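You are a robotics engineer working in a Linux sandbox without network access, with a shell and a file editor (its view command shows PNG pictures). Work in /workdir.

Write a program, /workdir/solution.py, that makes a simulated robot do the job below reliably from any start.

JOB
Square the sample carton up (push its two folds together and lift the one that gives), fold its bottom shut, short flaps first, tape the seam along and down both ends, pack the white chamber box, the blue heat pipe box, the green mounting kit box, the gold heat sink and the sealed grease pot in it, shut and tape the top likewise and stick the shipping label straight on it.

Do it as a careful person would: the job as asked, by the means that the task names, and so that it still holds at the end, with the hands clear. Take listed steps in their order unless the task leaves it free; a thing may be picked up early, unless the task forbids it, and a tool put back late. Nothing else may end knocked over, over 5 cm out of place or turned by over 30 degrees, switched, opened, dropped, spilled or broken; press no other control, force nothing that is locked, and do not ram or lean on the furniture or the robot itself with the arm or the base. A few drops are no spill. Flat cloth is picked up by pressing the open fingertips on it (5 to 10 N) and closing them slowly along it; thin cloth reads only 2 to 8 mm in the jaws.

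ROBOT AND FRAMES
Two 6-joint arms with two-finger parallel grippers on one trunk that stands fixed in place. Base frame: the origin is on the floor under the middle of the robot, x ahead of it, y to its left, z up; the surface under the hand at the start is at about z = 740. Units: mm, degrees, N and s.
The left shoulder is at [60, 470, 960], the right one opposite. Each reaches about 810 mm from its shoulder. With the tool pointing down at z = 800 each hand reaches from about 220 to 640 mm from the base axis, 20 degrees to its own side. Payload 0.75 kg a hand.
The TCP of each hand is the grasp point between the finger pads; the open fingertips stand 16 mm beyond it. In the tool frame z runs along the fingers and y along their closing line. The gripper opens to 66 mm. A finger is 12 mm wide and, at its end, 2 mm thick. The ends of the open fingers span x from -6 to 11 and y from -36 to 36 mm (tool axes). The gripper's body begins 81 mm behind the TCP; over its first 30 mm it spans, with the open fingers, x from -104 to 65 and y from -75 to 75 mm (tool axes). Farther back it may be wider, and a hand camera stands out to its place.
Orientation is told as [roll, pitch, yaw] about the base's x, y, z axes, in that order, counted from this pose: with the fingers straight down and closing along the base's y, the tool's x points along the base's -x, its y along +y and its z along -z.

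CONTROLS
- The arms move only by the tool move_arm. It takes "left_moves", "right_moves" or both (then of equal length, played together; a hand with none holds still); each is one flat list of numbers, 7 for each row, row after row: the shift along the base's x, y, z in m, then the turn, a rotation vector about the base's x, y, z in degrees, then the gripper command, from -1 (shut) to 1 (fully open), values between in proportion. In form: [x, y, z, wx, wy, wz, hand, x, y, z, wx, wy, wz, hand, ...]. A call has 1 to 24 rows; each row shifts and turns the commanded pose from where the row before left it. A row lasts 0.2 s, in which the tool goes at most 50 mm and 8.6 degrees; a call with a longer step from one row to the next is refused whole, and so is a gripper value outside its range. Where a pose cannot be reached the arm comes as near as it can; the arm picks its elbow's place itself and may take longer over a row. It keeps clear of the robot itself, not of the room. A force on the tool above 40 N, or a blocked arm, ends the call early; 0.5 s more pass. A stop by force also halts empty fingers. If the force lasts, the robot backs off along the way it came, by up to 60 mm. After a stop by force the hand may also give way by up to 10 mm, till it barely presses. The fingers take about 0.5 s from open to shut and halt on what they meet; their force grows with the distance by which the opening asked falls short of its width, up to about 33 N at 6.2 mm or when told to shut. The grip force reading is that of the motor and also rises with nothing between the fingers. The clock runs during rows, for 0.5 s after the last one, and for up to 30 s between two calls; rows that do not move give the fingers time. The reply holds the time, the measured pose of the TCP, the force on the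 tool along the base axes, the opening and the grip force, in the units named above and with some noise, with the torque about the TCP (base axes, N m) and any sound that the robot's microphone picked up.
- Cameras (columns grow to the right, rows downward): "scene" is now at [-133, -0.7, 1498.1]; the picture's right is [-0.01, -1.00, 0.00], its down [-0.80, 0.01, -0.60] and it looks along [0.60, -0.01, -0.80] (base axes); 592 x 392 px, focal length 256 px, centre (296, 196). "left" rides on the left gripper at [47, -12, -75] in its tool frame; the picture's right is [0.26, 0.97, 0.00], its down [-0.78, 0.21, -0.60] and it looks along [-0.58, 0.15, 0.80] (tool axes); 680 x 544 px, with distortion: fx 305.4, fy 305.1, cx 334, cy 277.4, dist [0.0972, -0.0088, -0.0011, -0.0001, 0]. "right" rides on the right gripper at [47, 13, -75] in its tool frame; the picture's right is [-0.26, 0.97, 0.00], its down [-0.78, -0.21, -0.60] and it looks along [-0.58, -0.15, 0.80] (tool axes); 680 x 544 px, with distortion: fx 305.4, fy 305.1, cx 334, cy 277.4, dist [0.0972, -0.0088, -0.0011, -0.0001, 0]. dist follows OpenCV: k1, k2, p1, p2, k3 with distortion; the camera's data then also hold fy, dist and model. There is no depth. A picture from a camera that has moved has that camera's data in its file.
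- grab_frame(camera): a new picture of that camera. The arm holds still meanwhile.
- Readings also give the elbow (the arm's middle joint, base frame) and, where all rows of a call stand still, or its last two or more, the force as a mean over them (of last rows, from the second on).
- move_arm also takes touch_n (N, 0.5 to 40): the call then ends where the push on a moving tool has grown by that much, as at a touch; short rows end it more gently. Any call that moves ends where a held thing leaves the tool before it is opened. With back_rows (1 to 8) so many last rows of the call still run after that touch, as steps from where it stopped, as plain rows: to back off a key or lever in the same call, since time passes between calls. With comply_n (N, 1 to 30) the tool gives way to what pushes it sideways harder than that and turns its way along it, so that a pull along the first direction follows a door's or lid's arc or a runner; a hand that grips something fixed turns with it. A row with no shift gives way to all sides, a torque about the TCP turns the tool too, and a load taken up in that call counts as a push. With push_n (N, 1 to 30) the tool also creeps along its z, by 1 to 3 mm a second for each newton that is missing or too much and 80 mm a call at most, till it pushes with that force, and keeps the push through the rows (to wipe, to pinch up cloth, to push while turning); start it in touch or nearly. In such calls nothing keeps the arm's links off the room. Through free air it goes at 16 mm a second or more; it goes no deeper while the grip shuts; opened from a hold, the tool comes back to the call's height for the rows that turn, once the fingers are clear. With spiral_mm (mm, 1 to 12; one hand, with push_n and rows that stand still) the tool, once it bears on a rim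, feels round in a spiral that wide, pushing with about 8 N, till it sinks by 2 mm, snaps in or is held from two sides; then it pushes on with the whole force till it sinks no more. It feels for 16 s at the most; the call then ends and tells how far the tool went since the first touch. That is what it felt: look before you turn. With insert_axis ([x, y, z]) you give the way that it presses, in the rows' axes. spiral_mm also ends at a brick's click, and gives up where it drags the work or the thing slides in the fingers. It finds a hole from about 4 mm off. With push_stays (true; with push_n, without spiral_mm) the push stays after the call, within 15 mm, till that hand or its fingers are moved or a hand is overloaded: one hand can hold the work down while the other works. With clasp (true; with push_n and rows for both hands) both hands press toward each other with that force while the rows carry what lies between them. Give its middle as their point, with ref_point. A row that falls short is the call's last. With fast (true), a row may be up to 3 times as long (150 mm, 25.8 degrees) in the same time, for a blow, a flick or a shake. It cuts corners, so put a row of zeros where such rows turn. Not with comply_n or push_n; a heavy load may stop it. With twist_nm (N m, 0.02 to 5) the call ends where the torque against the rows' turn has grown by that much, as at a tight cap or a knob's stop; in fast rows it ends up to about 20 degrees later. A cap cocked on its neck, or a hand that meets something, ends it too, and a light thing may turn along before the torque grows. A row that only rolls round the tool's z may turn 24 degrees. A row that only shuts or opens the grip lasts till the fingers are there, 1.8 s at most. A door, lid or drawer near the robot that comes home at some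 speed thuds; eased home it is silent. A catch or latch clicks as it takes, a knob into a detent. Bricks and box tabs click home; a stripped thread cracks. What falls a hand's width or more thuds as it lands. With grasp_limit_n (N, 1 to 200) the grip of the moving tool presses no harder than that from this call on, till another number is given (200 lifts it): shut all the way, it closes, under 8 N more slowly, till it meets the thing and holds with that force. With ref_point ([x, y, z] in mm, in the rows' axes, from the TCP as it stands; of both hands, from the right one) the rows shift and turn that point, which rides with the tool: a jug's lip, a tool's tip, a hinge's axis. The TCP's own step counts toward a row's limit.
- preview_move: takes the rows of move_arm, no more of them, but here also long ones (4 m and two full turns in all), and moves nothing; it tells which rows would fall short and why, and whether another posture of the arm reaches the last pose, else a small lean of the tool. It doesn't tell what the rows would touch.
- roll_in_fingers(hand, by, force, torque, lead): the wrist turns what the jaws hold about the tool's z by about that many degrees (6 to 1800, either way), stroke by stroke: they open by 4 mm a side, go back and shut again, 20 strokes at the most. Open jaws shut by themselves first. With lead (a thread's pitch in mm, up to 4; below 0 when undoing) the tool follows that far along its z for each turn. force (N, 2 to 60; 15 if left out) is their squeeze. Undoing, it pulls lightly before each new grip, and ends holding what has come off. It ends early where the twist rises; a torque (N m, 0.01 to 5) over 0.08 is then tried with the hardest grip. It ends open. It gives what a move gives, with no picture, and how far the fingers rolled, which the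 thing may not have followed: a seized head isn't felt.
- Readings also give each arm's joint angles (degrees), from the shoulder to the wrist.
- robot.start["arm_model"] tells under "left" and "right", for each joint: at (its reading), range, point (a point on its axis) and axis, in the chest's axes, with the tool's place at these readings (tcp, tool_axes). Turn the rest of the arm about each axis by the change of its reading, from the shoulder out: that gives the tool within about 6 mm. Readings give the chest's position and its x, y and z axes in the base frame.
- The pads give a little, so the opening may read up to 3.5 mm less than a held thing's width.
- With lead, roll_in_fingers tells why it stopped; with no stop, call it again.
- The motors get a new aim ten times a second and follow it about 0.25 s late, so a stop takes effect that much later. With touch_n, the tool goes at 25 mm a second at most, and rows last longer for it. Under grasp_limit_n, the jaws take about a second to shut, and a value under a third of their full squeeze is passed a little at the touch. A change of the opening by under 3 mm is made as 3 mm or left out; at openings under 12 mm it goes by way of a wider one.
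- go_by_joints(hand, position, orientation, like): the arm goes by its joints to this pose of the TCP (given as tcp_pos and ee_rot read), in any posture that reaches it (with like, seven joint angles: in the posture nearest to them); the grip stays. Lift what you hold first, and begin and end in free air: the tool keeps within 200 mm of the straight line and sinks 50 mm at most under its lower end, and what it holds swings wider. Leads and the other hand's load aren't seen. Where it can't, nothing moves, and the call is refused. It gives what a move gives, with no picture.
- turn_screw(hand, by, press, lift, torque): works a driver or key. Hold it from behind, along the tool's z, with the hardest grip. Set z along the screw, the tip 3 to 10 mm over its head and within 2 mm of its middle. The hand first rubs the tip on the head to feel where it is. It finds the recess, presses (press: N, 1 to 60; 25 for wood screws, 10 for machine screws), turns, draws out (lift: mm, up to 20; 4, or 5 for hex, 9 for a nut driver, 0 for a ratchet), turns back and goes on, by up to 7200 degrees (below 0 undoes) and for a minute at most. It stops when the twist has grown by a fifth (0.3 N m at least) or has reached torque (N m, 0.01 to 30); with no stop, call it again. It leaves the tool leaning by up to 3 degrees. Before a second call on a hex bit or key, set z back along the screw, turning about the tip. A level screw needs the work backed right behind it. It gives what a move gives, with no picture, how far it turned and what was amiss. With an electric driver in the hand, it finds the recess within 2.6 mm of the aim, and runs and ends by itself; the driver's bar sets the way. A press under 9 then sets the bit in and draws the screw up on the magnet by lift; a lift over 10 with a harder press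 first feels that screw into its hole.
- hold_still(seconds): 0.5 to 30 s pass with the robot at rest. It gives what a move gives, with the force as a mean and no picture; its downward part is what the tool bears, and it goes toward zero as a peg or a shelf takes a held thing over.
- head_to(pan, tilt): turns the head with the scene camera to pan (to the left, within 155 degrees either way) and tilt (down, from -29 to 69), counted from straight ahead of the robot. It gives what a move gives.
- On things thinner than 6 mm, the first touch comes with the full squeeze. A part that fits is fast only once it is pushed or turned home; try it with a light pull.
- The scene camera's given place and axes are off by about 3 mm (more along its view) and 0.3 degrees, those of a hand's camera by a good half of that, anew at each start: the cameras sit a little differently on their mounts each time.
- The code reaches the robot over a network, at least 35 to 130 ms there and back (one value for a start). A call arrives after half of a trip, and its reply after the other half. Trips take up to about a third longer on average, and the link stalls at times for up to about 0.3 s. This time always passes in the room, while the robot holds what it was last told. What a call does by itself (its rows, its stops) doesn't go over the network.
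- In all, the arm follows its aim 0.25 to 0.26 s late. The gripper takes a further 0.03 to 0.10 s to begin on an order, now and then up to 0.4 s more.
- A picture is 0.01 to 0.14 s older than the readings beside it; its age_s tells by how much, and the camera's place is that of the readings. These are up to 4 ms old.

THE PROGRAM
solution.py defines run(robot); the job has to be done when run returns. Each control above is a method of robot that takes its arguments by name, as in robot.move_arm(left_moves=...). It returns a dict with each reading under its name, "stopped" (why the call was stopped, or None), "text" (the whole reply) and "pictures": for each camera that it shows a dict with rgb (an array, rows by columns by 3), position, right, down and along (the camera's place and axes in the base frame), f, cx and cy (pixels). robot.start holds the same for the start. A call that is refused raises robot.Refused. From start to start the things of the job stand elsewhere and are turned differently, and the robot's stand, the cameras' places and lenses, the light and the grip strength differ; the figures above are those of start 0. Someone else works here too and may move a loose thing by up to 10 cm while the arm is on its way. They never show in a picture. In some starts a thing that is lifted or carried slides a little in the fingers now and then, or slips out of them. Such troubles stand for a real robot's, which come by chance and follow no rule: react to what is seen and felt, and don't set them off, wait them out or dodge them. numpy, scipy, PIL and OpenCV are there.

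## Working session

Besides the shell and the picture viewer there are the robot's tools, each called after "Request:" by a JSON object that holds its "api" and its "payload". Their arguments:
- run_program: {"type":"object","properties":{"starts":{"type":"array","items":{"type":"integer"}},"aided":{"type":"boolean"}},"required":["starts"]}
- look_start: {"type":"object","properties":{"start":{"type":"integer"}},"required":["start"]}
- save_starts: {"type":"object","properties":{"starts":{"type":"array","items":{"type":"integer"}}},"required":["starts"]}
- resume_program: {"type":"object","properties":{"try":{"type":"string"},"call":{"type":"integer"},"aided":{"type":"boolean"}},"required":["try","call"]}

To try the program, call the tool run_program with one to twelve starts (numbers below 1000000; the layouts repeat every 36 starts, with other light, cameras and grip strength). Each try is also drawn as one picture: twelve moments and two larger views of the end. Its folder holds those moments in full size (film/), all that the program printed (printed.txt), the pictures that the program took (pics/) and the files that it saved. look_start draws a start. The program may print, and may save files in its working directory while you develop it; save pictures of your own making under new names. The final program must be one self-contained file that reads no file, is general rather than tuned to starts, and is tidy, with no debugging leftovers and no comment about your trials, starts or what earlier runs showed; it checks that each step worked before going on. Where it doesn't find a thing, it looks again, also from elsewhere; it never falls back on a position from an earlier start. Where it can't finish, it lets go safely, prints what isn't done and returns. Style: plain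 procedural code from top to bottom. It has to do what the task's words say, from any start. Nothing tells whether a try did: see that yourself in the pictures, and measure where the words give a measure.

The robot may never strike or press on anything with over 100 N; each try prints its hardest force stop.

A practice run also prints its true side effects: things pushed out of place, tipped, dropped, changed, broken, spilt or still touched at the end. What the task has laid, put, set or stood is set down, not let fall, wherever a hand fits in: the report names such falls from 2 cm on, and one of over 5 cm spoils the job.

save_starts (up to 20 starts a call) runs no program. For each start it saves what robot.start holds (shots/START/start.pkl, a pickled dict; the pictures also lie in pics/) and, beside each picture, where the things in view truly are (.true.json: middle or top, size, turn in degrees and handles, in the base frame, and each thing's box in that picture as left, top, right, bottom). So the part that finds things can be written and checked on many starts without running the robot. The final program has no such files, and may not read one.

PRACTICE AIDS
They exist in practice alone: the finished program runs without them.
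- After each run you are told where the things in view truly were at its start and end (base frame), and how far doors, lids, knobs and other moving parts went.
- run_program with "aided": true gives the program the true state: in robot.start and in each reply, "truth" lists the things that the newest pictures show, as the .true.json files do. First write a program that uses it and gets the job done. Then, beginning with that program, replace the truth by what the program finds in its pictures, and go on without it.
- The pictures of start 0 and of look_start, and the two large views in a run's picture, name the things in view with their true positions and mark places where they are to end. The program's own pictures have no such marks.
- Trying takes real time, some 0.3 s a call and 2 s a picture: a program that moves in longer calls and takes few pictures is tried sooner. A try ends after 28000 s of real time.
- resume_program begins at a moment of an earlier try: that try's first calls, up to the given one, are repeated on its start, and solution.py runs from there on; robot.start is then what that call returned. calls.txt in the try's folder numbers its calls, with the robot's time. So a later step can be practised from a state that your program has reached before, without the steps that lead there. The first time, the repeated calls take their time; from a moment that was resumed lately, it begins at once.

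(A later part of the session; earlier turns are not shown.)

```bash
cd /workdir; cp -r fin fin_bak6; cat fin/1_geometry.py fin/2_vision.py
```

```text
import re
from itertools import product
import cv2
import numpy as np
from scipy.ndimage import map_coordinates
from scipy.optimize import least_squares
from scipy.spatial.transform import Rotation
HANDS = ('left', 'right')
SIDE = {'left': -1.0, 'right': 1.0}
DOWN = np.diag([-1.0, 1.0, -1.0])
UP = np.array([0.0, 0.0, 1.0])
LIMITS = np.array([[-175, 175], [-104, 70], [2, 178], [-175, 175], [-105, 126], [-175, 175]], float)
TABLE = 740.0
LONG, WIDE, CARD, FLAP = 240.0, 170.0, 3.9, 86.3
HALF = (50.7, 46.8, 50.7, 46.8)
TOP, END = HALF[0] + CARD / 2, (LONG + CARD) / 2
S = {}
class Trouble(Exception):
    """A step did not work."""
def need(condition, complaint):
    if not condition: raise Trouble(complaint)
def A(*values): return np.array(values, float)
def unit(v): return np.asarray(v, float) / np.linalg.norm(v)
def cos(degrees): return np.cos(np.radians(degrees))
def sin(degrees): return np.sin(np.radians(degrees))
def wrap(angle, period=360): return (angle + period / 2) % period - period / 2
def Rx(a): return A((1, 0, 0), (0, cos(a), -sin(a)), (0, sin(a), cos(a)))
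def Ry(a): return A((cos(a), 0, sin(a)), (0, 1, 0), (-sin(a), 0, cos(a)))
def Rz(a): return A((cos(a), -sin(a), 0), (sin(a), cos(a), 0), (0, 0, 1))
def turn_by(vector): return cv2.Rodrigues(np.radians(np.asarray(vector, float)))[0]
def turn_of(R): return np.degrees(Rotation.from_matrix(R).as_rotvec())
def yaw_of(R): return np.degrees(np.arctan2(R[1, 0], R[0, 0]))
def rot_of(rpy): return Rotation.from_euler('xyz', rpy, degrees=True).as_matrix() @ DOWN
def rpy_of(R): return Rotation.from_matrix(R @ DOWN).as_euler('xyz', degrees=True)
def frame(z, y=None, x=None):
    """The axes that have this z, and their y or x as near as can be to the given one."""
    z = unit(z)
    if y is None: y = np.cross(z, x)
    y = unit(y - z * (y @ z))
    return np.column_stack([np.cross(y, z), y, z])
def other(h): return HANDS[h == 'left']
def shoulder(h): return A(60, -470 * SIDE[h], 960)
def chain(h, q):
    """The tool's place and axes at joint angles q, and a point on each joint's axis with that axis."""
    R1 = Rz(q[0]); R2 = R1 @ Ry(q[1]); R3 = R2 @ Ry(q[2]); R4 = R3 @ Rz(q[3]); R5 = R4 @ Ry(q[4]); R6 = R5 @ Rz(q[5])
    base = shoulder(h); elbow = base + R2 @ A(59.55, 0, 300); wrist = elbow + 300 * R3[:, 2]
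    axes = A(R1[:, 2], R2[:, 1], R3[:, 1], R4[:, 2], R5[:, 1], R6[:, 2])
    return wrist + 199.7 * R6[:, 2], R6, A(base, base, elbow, elbow, wrist, wrist), axes
def fk(h, q): return chain(h, q)[:2]
def ik(h, pose, bend=1, margin=1.0):
    """Joint angles for a pose with the wrist bent the given way (1 or -1), or None."""
    p, R = pose[:2]; wrist = p - 199.7 * R[:, 2] - shoulder(h)
    upper, crook = np.hypot(59.55, 300), np.arctan2(59.55, 300)
    c = (wrist @ wrist - upper ** 2 - 300 ** 2) / (600 * upper)
    if abs(c) > 0.995: return None
    elbow = np.arccos(c)
    lift = np.arctan2(np.hypot(*wrist[:2]), wrist[2]) - np.arctan2(300 * np.sin(elbow), upper + 300 * c) - crook
    arm = np.degrees([np.arctan2(wrist[1], wrist[0]), lift, elbow + crook])
    M = (Rz(arm[0]) @ Ry(arm[1] + arm[2])).T @ R
    roll, spin = np.arctan2(bend * M[1, 2], bend * M[0, 2]), np.arctan2(bend * M[2, 1], -bend * M[2, 0])
    q = np.concatenate([arm, np.degrees([roll, bend * np.arccos(np.clip(M[2, 2], -1, 1)), spin])])
    return q if np.all(q > LIMITS[:, 0] + margin) and np.all(q < LIMITS[:, 1] - margin) else None
def block(low, high): return (A(*low) + A(*high)) / 2, np.eye(3), (A(*high) - A(*low)) / 2
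def placed(boxes, p, R): return [(p + R @ middle, R @ axes, half) for middle, axes, half in boxes]
def grown(boxes, by): return [(middle, axes, half + by) for middle, axes, half in boxes]
def corners(half, middle=(0, 0, 0)): return A(*middle) + np.array([(x, y, z) for x in (-1, 1) for y in (-1, 1) for z in (-1, 1)]) * half
def ring(x, y, z, radius): return np.array([(x + radius * cos(t), y + radius * sin(t), z) for t in range(0, 360, 15)])
def box_gap(points, boxes):
    """How far each point lies outside the nearest box. A box is (middle, axes, half sizes)."""
    middle, axes, half = (np.array(v) for v in zip(*boxes))
    d = np.abs((points.reshape(1, -1, 3) - middle[:, None]) @ axes) - half[:, None]
    return (np.linalg.norm(np.maximum(d, 0), axis=-1) + np.minimum(d.max(-1), 0)).min(0).reshape(points.shape[:-1])
def first_hit(boxes, origin, ways):
    """How many lengths each ray goes till it meets a box."""
    middle, axes, half = (np.array(v) for v in zip(*boxes))
    start = np.einsum('bij,bi->bj', axes, origin - middle)[:, None]; way = ways @ axes; way[np.abs(way) < 1e-9] = 1e-9
    one, two = (-half[:, None] - start) / way, (half[:, None] - start) / way
    enter, leave = np.minimum(one, two).max(2), np.maximum(one, two).min(2)
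    return np.where((enter <= leave) & (enter > 0), enter, np.inf).min(0)
def carton_boards(angle, lower=0, long=(0, 0), short=(0, 0)):
    """Walls and flaps as boxes, with x along the first long wall and z along the tube.

    angle is that between the walls; lower, long and short tell how far the flaps at -z and at +z are folded in.
    """
    u = A(cos(angle), sin(angle), 0); x = A(1, 0, 0); lift = A(0, CARD * max(0.0, u[0]) / 2, 0); boards = []
    walls = ((x, -u * WIDE / 2 - lift, LONG, long[0]), (u, x * LONG / 2 - lift, WIDE, short[0]), (-x, u * WIDE / 2 + lift, LONG, long[1]), (-u, -x * LONG / 2 + lift, WIDE, short[1]))
    for (along, middle, length, upper), half in zip(walls, HALF):
        inward = np.cross(UP, along)
        boards.append((middle, np.column_stack([along, inward, UP]), A(length / 2 + CARD / 2 * (angle > 30), CARD / 2, half)))
        for end, fold in ((-UP, lower), (UP, upper)):
            out = end * cos(fold) + inward * sin(fold)
            boards.append((middle + end * half + out * FLAP / 2, np.column_stack([along, np.cross(out, along), out]), A(length / 2 - CARD, CARD / 2, FLAP / 2)))
    return boards
def lying(x, y, yaw, angle=2):
    """A carton is (middle, axes, angle between its walls). This one lies on a long wall, its bottom towards the robot."""
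    return A(x, y, TABLE + CARD / 2 * (1 + max(0, cos(angle))) + WIDE / 2 * sin(angle)), Rz(yaw) @ Rx(90), angle
def standing(x, y, yaw, angle=90, up=0):
    """The carton on the edges of its top flaps."""
    return A(x, y, TABLE + FLAP + HALF[0] + up), Rz(yaw), angle
def upright(x, y, yaw, angle=90):
    """The carton on its taped bottom."""
    return A(x, y, TABLE + TOP), Rz(yaw), angle
def shape(carton, long=(0, 0), short=(0, 0)):
    on_bottom = carton[1][2, 2] > 0.9 and carton[0][2] < TABLE + FLAP
    return placed(carton_boards(carton[2], 90 * on_bottom, long, short), *carton[:2])
SIZES = {'white': A(100, 56, 28), 'gold': A(70, 50, 30), 'green': A(70, 45, 30), 'pot': A(43, 43, 34), 'blue': A(170, 34, 26)}
AREA = (190, 770, -640, 620)
def camera_of(picture):
    """A camera's place and lens, with its picture and maps of how light and how brown it is."""
    u, _, v = np.linalg.svd(np.column_stack([picture['right'], picture['down'], picture['along']]).astype(float))
    rgb = np.asarray(picture['rgb'], np.float32); soft = cv2.GaussianBlur(rgb, (0, 0), 0.7); red, blue, light = soft[..., 0], soft[..., 2], soft.max(2)
    grey = (light > 90) & (light < 248) & (red < 1.45 * blue) & (blue < 1.3 * red)
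    warm = red - blue * (np.median(red[grey] / blue[grey]) if grey.sum() > 100 else 1.1)
    lens = A((picture['f'], 0, picture['cx']), (0, picture.get('fy', picture['f']), picture['cy']), (0, 0, 1))
    return dict(p=A(*picture['position']), R=u @ v, lens=lens, dist=A(*picture.get('dist', [0] * 5)), rgb=rgb, warm=warm, share=warm / (red + 12), light=light, dark=0.3 * np.percentile(light, 90), blind=[])
def project(cam, points):
    """The pixels at which points show; those behind the camera fall outside its picture."""
    c = (np.asarray(points, float) - cam['p']) @ cam['R']; z = np.maximum(c[..., 2], 1e-3); x, y = c[..., 0] / z, c[..., 1] / z
    k1, k2, p1, p2 = cam['dist'][:4]; r2 = np.minimum(x * x + y * y, 3.5); gain = 1 + k1 * r2 + k2 * r2 * r2
    bent = np.stack([x * gain + 2 * p1 * x * y + p2 * (r2 + 2 * x * x), y * gain + p1 * (r2 + 2 * y * y) + 2 * p2 * x * y], -1)
    return bent * cam['lens'].diagonal()[:2] + cam['lens'][:2, 2]
def rays(cam, pixels):
    flat = cv2.undistortPoints(np.asarray(pixels, float).reshape(-1, 1, 2), cam['lens'], cam['dist']).reshape(-1, 2)
    ways = np.column_stack([flat, np.ones(len(flat))]) @ cam['R'].T
    return ways / np.linalg.norm(ways, axis=1, keepdims=True)
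def sample(image, pixels):
    pixels = np.clip(pixels, -9, 9999).astype(np.float32)
    return cv2.remap(image, pixels[..., 0], pixels[..., 1], cv2.INTER_LINEAR)
def level_grid(z, box, cell):
    X, Y = np.meshgrid(np.arange(box[0], box[1], cell), np.arange(box[2], box[3], cell), indexing='ij')
    return np.stack([X, Y, np.full(X.shape, float(z))], -1)
def top_view(cam, image, z, box, cell):
    """The picture laid on the level plane at height z; rows run along x and columns along y."""
    return sample(image, project(cam, level_grid(z, box, cell)))
def balanced(cam):
    """The picture with the bare table's colour as (1, 1, 1)."""
    if 'even' not in cam:
        seen = top_view(cam, cam['rgb'], TABLE, (230, 680, -560, 440), 6).reshape(-1, 3); light = seen.max(1)
        bare = seen[(light > cam['dark']) & (light < 1.7 * seen.min(1))]
        cam['even'] = (cam['rgb'] + 0.5) / (np.median(bare, 0) if len(bare) > 20 else np.float32(150))
    return cam['even']
def edge_marks(boards, gap):
    """Points along the boards' edges: board, axis of the edge, and place in shares of the half sizes."""
    marks = []
    for i, (_, _, half) in enumerate(boards):
        for k in np.flatnonzero(half > 5):
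            n = max(2, int(2 * half[k] / gap))
            marks += [(i, k, *np.roll([(j + 0.5) / n * 2 - 1, a, b], k)) for a in (-1, 1) for b in (-1, 1) for j in range(n)]
    return np.array(marks)
def mark_points(boards, marks):
    middle, axes, half = (np.array(v) for v in zip(*boards)); i = marks[:, 0].astype(int)
    return middle[i] + np.einsum('nij,nj->ni', axes[i], half[i] * marks[:, 2:]), axes[i, :, marks[:, 1].astype(int)]
def outline(cam, boards, marks):
    """The marks that lie on the boards' outline in this picture, their pixels and the outward directions there."""
    points, along = mark_points(boards, marks); sight = points - cam['p']; far = np.linalg.norm(sight, axis=1); pixels = project(cam, points)
    keep = np.all((pixels > 3) & (pixels < A(*cam['light'].shape[::-1]) - 4), axis=1) & (sight @ cam['R'][:, 2] > 0.45 * far)
    points, along, sight, far, pixels, marks = (v[keep] for v in (points, along, sight, far, pixels, marks))
    out = np.cross(sight / far[:, None], along); size = np.linalg.norm(out, axis=1); out /= np.maximum(size, 1e-6)[:, None]
    hit = [np.isfinite(first_hit(boards, cam['p'], sight + out * by)) for by in (0.25, -0.25, 6, -6)]
    out *= np.where(hit[0], -1, 1)[:, None]
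    keep = (hit[0] != hit[1]) & np.where(hit[0], ~hit[3], ~hit[2]) & (size > 0.25)
    normal = (project(cam, points + along) - pixels)[:, ::-1] * A(1, -1); normal /= np.linalg.norm(normal, axis=1, keepdims=True) + 1e-9
    normal *= np.sign(((project(cam, points + out) - pixels) * normal).sum(1))[:, None]
    return marks[keep], pixels[keep], normal[keep]
def card_edges(cam, pixels, normal, reach):
    """Whether brown card ends within reach of each pixel, along its normal, and how far off."""
    steps = np.arange(-reach - 4, reach + 4.1, 0.5); at = pixels[:, None] + normal[:, None] * steps[:, None]
    warm, share, light = (map_coordinates(cam[k], [at[..., 1], at[..., 0]], order=1, cval=0) for k in ('warm', 'share', 'light'))
    i = np.arange(8, len(steps) - 8)
    inside = (share[:, i - 5] > 0.22) & (share[:, i - 8] > 0.22) & (warm[:, i - 5] > 12)
    outside = (share[:, i + 7] < np.minimum(0.25, 0.6 * share[:, i - 6])) & (light[:, i + 7] > cam['dark'])
    a, b, c = (warm[:, i + j - 2] - warm[:, i + j + 2] for j in (-1, 0, 1))
    score = np.where(inside & outside & (b >= a) & (b >= c), b * (1 - 0.3 * np.abs(steps[i]) / reach), 0)
    best = np.arange(len(pixels)), score.argmax(1)
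    return score[best] > 4, steps[i][best[1]] + 0.25 * (a - c)[best] / np.minimum((a - 2 * b + c)[best], -1e-6)
def fit_outline(scene, guess, spread, reaches, gap=14):
    """Fits x so that the outline of scene(x) = (cameras, boards) lies on the card's edge. Also tells what share of it does."""
    x = A(*guess); spread = A(*spread); marks = edge_marks(scene(x)[1], gap)
    def miss(x):
        cams, boards = scene(x)
        return np.concatenate([((project(cam, mark_points(boards, m)[0]) - at) * normal).sum(1) for cam, (m, at, normal) in zip(cams, found)])
    for reach in reaches:
        cams, boards = scene(x); found = []; shown = 0
        for cam in cams:
            m, pixels, normal = outline(cam, boards, marks)
            good, off = card_edges(cam, pixels, normal, reach) if len(m) else (np.zeros(0, bool), np.zeros(0))
            found.append((m[good], (pixels + normal * off[:, None])[good], normal[good]))
            shown += (map_coordinates(cam['light'], (pixels + 3.5 * normal).T[::-1], order=1) > cam['dark']).sum()
        error = miss(x)
        if len(error) < 12: return x, 0.0
        J = np.column_stack([(miss(x + d) - error) / 0.01 for d in np.diag(spread) * 0.01]); step = np.zeros(len(x)); soft = max(0.6, reach / 4)
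        for _ in range(6):
            weight = 1 / (1 + ((error + J @ step) / soft) ** 2) / (2 * soft) ** 2
            step = np.linalg.solve(J.T @ (J * weight[:, None]) + np.eye(len(x)), -J.T @ (weight * error) - (x - guess) / spread)
        x = x + step * spread
    return x, (np.abs(miss(x)) < 1.5).sum() / max(shown, 20)
def search_outline(cam, boards, shifts):
    """The shift that lays the boards' outline best round brown card: score, x, y."""
    marks, _, normal = outline(cam, boards, edge_marks(boards, 14)); pixels = project(cam, shifts[:, None] + mark_points(boards, marks)[0])
    card = np.where(cam['light'] < cam['dark'], 0.5, cam['share'] > 0.22).astype(np.float32)
    score = sum(np.sign(-by) * sample(card, pixels + by * normal) for by in (-5, -2, 2, 5)).mean(1) / 2 - np.linalg.norm(shifts, axis=1) / 2500
    return score.max(), *shifts[score.argmax(), :2]
def find_flat(cam):
    """Where the flat carton lies, as (x, y, yaw), or None."""
    card = np.where(cam['light'] < cam['dark'], 0, np.where((cam['share'] > 0.25) & (cam['share'] < 0.68), 1, -1)).astype(np.float32)
    box, cell = (-20, 800, -560, 400), 5; seen = top_view(cam, card, TABLE + 12, box, cell); best = (2200, None)
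    u, v = (np.indices((113, 113)) - 56) * cell
    for yaw in range(-140, -39, 3):
        along, across = np.abs(u * cos(yaw) + v * sin(yaw)), np.abs(v * cos(yaw) - u * sin(yaw))
        mask = 2 * ((along < 205) & (across < 137)) - 1 * ((along < 225) & (across < 157))
        score = cv2.filter2D(seen, -1, mask.astype(np.float32), borderType=cv2.BORDER_CONSTANT); i, j = np.unravel_index(score.argmax(), score.shape)
        if score[i, j] > best[0]: best = score[i, j], A(box[0] + i * cell, box[2] + j * cell, yaw)
    if best[1] is None: return None
    place, share = fit_outline(lambda x: ([cam], shape(lying(*x))), best[1], [20, 20, 5], [6, 4, 3])
    return place if share > 0.3 else None
def find_carton(cam, posture, near, angles, long, short):
    """Fits x, y, yaw, the walls' angle and the long flaps' folds, close to near. Also tells how well that fits."""
    shifts = level_grid(0, (-132, 133, -132, 133), 6).reshape(-1, 3); tried = []
    for angle in angles:
        for turn in range(-30, 31, 5):
            score, x, y = search_outline(cam, shape(posture(near[0], near[1], near[2] + turn, angle), (long, long), (short, short)), shifts)
            tried.append((score - abs(turn) / 600, near[0] + x, near[1] + y, near[2] + turn, angle, long, long))
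    spread = [10, 10, 4, 12 if posture is lying else 2] + [12 if long % 90 else 4] * 2
    return fit_outline(lambda x: ([cam], shape(posture(*x[:4]), x[4:], (short, short))), A(*max(tried)[1:]), spread, [6, 4, 3, 2], gap=9)
def find_leaflet(cam):
    """The leaning instruction board, told by its nine drawings of the carton: a list with its box, or an empty one."""
    drawings = A((153, 220), (51, 225), (-52, 229), (-151, 231), (153, 135), (52, 139), (-49, 129), (101, 50), (-100, 49))
    spots = np.vstack([middle + ring(0, 0, 0, 1)[::2, :2] * size for size in (A(14, 12), A(24, 20), A(52, 44)) for middle in drawings])
    weight = np.repeat(A(1.5, 1.5, -3), len(spots) // 3) / len(spots); even = balanced(cam)
    brown = np.clip((even[..., 0] - even[..., 2]) / (even[..., 0] + 0.1) / 0.2, 0, 1); feet = level_grid(TABLE, (560, 880, -240, 280), 6).reshape(-1, 3); best = (0.3, [])
    for yaw in range(-12, 13, 3):
        R = Rz(yaw) @ Ry(29); score = sample(brown, project(cam, feet[:, None] + spots @ R[:, 1:].T)) @ weight
        if score.max() > best[0]: best = score.max(), [(feet[score.argmax()] + 150 * R[:, 2], R, A(6, 214, 154))]
    return best[1]
def find_table(cam):
    """The x of the table's near edge, as far as it can be seen, and the y of its left edge."""
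    light = np.log(cam['light'] + 20)
    rise = np.median(np.diff(top_view(cam, light, TABLE, (190, 310, -600, 420), 4), axis=0), axis=1)
    drop = -np.median(np.diff(top_view(cam, light, TABLE, (290, 560, 340, 760), 4), axis=1), axis=0)
    near = np.flatnonzero(np.convolve(rise, np.ones(3), 'same') > 0.2)
    return 190.0 + 4 * near.max(initial=0), 342.0 + 4 * np.convolve(drop, np.ones(3), 'same').argmax()
def solid(name, x, y, yaw):
    """The box that a thing on the table fills; the label's is that of its feeder."""
    R = Rz(yaw)
    if name == 'gun': return A(x, y, TABLE + 29), R, A(154, 62, 29)
    if name == 'label': return A(x, y, TABLE + 38) + R @ A(0, 26, 0), R, A(60, 59, 38)
    return A(x, y, TABLE + SIZES[name][2] / 2), R, SIZES[name] / 2
def looks_of(name):
    """The height at which a thing is matched, and its convex parts that stand out: colour, points from there, weight."""
    if name == 'label': return 75, [('light', corners(A(38, 57, 0)), 1), ('shade', corners(A(60, 59, 37), (0, 26, -38)), 0.4)]
    if name == 'stuck label': return 0, [('bright', corners(A(38, 57, 0)), 1)]
    if name == 'gun':
        roll = np.vstack([ring(33, 8, z, 54) for z in (-23, 25)])
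        return 29, [('red', corners(A(64, 9.5, 14), (-89, -17, 0)), 1), ('red', ring(33, 8, 27, 35), 0.6), ('warm', roll, 0.5)]
    size = SIZES[name]
    if name == 'pot': return size[2], [('bright', corners(A(15.5, 9.5, 0)), 1), ('rim', ring(0, 0, 0, 21.5), 0.5)]
    if name == 'white': return size[2], [('white', corners(size * A(0.5, 0.5, 0)), 1)]
    return size[2], [(name, corners(size / 2, (0, 0, -size[2] / 2)), 1)]
def evidence(view, colour, cell, blur):
    """A map whose sum over a shape is the length of the shape's outline that bounds a patch of that colour."""
    r, g, b = view.transpose(2, 0, 1); light = view.max(2); square = np.ones((2 * int(1 + blur / cell) + 1,) * 2)
    shares = {'blue': b - np.maximum(r, g), 'green': g - np.maximum(r, b), 'gold': np.minimum(r, 1.5 * g) - 1.6 * b, 'red': r - 1.25 * np.maximum(g, b), 'warm': r - 1.2 * b}
    if colour in shares:
        field, soft, least = np.clip(shares[colour] / (light + 0.1) / 0.25, 0, 1), 0.25, 0.1
    elif colour in ('white', 'bright', 'rim'): field, soft, least = np.log(view.min(2) + 0.08), 0.05, 0.2
    else: field, soft, least = np.log(view.min(2) + 0.5) * (1 if colour == 'light' else -1), 0.12, 0
    if colour in SIZES: field = cv2.morphologyEx(field, cv2.MORPH_CLOSE, np.ones((2 * int((3 if colour == 'white' else 4) / cell) + 1,) * 2))
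    known = cv2.erode((cv2.medianBlur(light, 3) > least).astype(np.uint8), square)
    slope = np.array(np.gradient(cv2.GaussianBlur(field, (0, 0), blur / cell))) * 2.5 * blur / cell
    slope *= known / np.sqrt((slope ** 2).sum(0) + soft ** 2)
    return np.hypot(*slope) if colour == 'rim' else -np.gradient(slope[0], axis=0) - np.gradient(slope[1], axis=1)
def scores(cam, name, box, cell, yaws, hide, floor):
    """What share of a thing's outline one picture shows, for each yaw and each place in the box."""
    height, parts = looks_of(name); z = floor + height; eye = cam['p'] - A(box[0] + box[1], box[2] + box[3], 2 * z) / 2
    def seen(points, yaw): return (eye + (points @ Rz(yaw).T - eye) * eye[2] / (eye[2] - points[:, 2:]))[:, :2]
    if eye[2] < 45: return 0
    n = int((max(np.abs(seen(points, yaw)).max() for _, points, _ in parts for yaw in yaws) + 14) / cell)
    size = level_grid(z, box, cell).shape; wide = (box[0] - n * cell, box[0] + (size[0] + n - 0.5) * cell, box[2] - n * cell, box[2] + (size[1] + n - 0.5) * cell)
    view = top_view(cam, balanced(cam), z, wide, cell); coarse = level_grid(z, wide, 3 * cell)
    hidden = (first_hit([*hide, *cam['blind']], cam['p'], coarse.reshape(-1, 3) - cam['p']) < 1).reshape(coarse.shape[:2])
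    view[np.kron(hidden, np.ones((3, 3), bool))[:len(view), :view.shape[1]]] = 0
    if not view.any(): return 0
    blur = max(cell, 0.55 * np.linalg.norm(eye) / cam['lens'][0, 0], 1.2)
    maps = {colour: evidence(view, colour, cell, blur).astype(np.float32) for colour, _, _ in parts}; result = []
    for yaw in yaws:
        score = total = 0
        for colour, points, weight in parts:
            hull = cv2.convexHull((seen(points, yaw)[:, ::-1] / cell + n).astype(np.float32)); length = cv2.arcLength(hull, True)
            fine = np.zeros((4 * (2 * n + 1),) * 2, np.float32); hull = np.round((hull * 4 + 1.5) * 16).astype(np.int32)
            if colour == 'rim': cv2.polylines(fine, [hull], True, 1, shift=4); fine *= 16 * length / fine.sum()
            else: cv2.fillConvexPoly(fine, hull, 1, shift=4)
            mask = cv2.resize(fine, (2 * n + 1,) * 2, interpolation=cv2.INTER_AREA)
            score = score + weight * cv2.matchTemplate(maps[colour], mask, cv2.TM_CCORR); total += weight * length
        result.append(score / total)
    return np.array(result)
def locate(cams, name, hide, near=None, by=45, floor=TABLE):
    """(x, y, yaw) of a thing, anywhere on the table or close to near, and how much of it the pictures show together."""
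    def around(place, by): return place[0] - by, place[0] + by + 0.5, place[1] - by, place[1] + by + 0.5
    def peaks(box, cell, yaws, count=1):
        score = np.zeros((1, 1, 1)) + sum(np.maximum(scores(cam, name, box, cell, yaws, hide, floor) - 0.2, 0) for cam in cams) / 0.8; found = []
        for _ in range(count):
            k, i, j = np.unravel_index(score.argmax(), score.shape); found.append((A(box[0] + i * cell, box[2] + j * cell, yaws[k]), float(score.max())))
            score[:, max(i - 4, 0):i + 5, max(j - 4, 0):j + 5] = 0
        return [peak for peak in found if peak[1] >= 0.6 * found[0][1]]
    def refined(place):
        place, _ = peaks(around(place, 10), 2, yaws)[0] if name in SIZES else peaks(around(place, 20), 2, place[2] + np.arange(-12, 13, 3))[0]
        return peaks(around(place, 5), 1, place[2] + np.arange(-7, 8))[0]
    yaws = {'gun': np.arange(0, 360, 8), 'label': np.arange(-200, -9, 8), 'blue': np.arange(0, 180, 8)}.get(name, np.arange(0, 180, 12))
    rough = peaks(AREA if near is None else around(near, by), 3 if name in ('pot', 'white') else 4, yaws, 3 if name in SIZES else 1)
    return max((refined(place) for place, _ in rough), key=lambda fit: fit[1])
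def gun_in_tool(x):
    """The gun's middle and axes in the tool's frame, from the gripped point's x and z and the gun's pitch and twist."""
    R = Rx(180) @ Ry(x[2]) @ Rz(x[3])
    return -R @ A(x[0], -17, x[1]), R
def find_held_gun(cam, guess, spread):
    """Fits gun_in_tool so that handle and roll fill their red and orange in the hand's picture. Also tells the mean miss."""
    r, g, b = cv2.GaussianBlur(cam['rgb'], (0, 0), 1.5).transpose(2, 0, 1); rows, columns = np.indices(r.shape)
    tail = (rows > 330) & (columns > 290) & (columns < 490); head = (rows < 340) & (columns < 400)
    def patch(mask):
        if not mask.any(): return mask
        _, labels, stats, _ = cv2.connectedComponentsWithStats(cv2.morphologyEx((mask & (r > 0.5 * np.median(r[mask]))).astype(np.uint8), cv2.MORPH_OPEN, np.ones((9, 9))))
        return labels == 1 + np.append(stats[1:, cv2.CC_STAT_AREA], 0).argmax()
    def border(mask, beside): return mask & (cv2.dilate(beside.astype(np.uint8), np.ones((7, 7))) > 0) & (rows % 3 == 0) & (columns % 3 == 0)
    red, orange = patch(tail & (r - g - abs(g - b) > 14)), patch(head & (r > 3 * b + 15) & (g > 0.42 * r))
    left, below = np.cumsum(red, axis=1) == 0, np.cumsum(orange[::-1], axis=0)[::-1] == 0
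    groups = (border(red, ~red), border(orange, ~orange), border(left & (rows > 380), red) | border(below & (rows > 170) & ((r < 1.4 * b) | (r < 90)), orange))
    if min(mask.sum() for mask in groups) < 10: return A(*guess), 99.0
    eye, axes = cam['mount']; depths = np.geomspace(25, 260, 110)[:, None, None]
    samples = [eye + depths * rays(dict(cam, R=axes), np.argwhere(mask)[:, ::-1]) for mask in groups]
    def gaps(points, x):
        middle, R = gun_in_tool(x); p = (points - middle) @ R
        handle = box_gap(p, [(A(-89.5, -17, 0), np.eye(3), A(60.5, 6.5, 12))]) - 4
        roll = np.maximum(np.hypot(p[..., 0] - 33, p[..., 1] - 8) - 54, np.abs(p[..., 2] - 1) - 24)
        return handle.min(0), roll.min(0)
    def miss(x):
        wrong = np.concatenate([gaps(samples[0], x)[0], gaps(samples[1], x)[1], -np.minimum(*gaps(samples[2], x))])
        wrong = np.maximum(wrong + 0.3, 0)
        return np.concatenate([wrong / (1 + wrong ** 2 * 4) ** 0.25, (x - guess) / spread])
    fit = min((least_squares(miss, guess + A(0, 0, pitch, 0), max_nfev=30) for pitch in (3, -8)), key=lambda fit: fit.cost)
    return fit.x, float(fit.fun[:-4].mean())
def find_strip(cam, middle, across):
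    """How far along across the orange tape on the gun lies from middle, and how clearly it shows."""
    along = unit(np.cross(middle - cam['p'], across)); offsets = np.arange(-75, 76)
    pixels = project(cam, middle + np.arange(-12, 13, 4)[:, None, None] * along + offsets[:, None] * across)
    orange = np.median(np.clip((sample(cam['share'], pixels) - 0.35) / 0.3, 0, 1) * (sample(cam['light'], pixels) > cam['dark']), axis=0)
    beyond = np.abs(offsets[:, None] - offsets[35:-35]) - 24
    weight = np.where(np.abs(beyond) < 12, sin(-15 * beyond), 0); score = orange @ weight / np.maximum(weight, 0).sum(0)
    return offsets[35 + score.argmax()], score.max()
```

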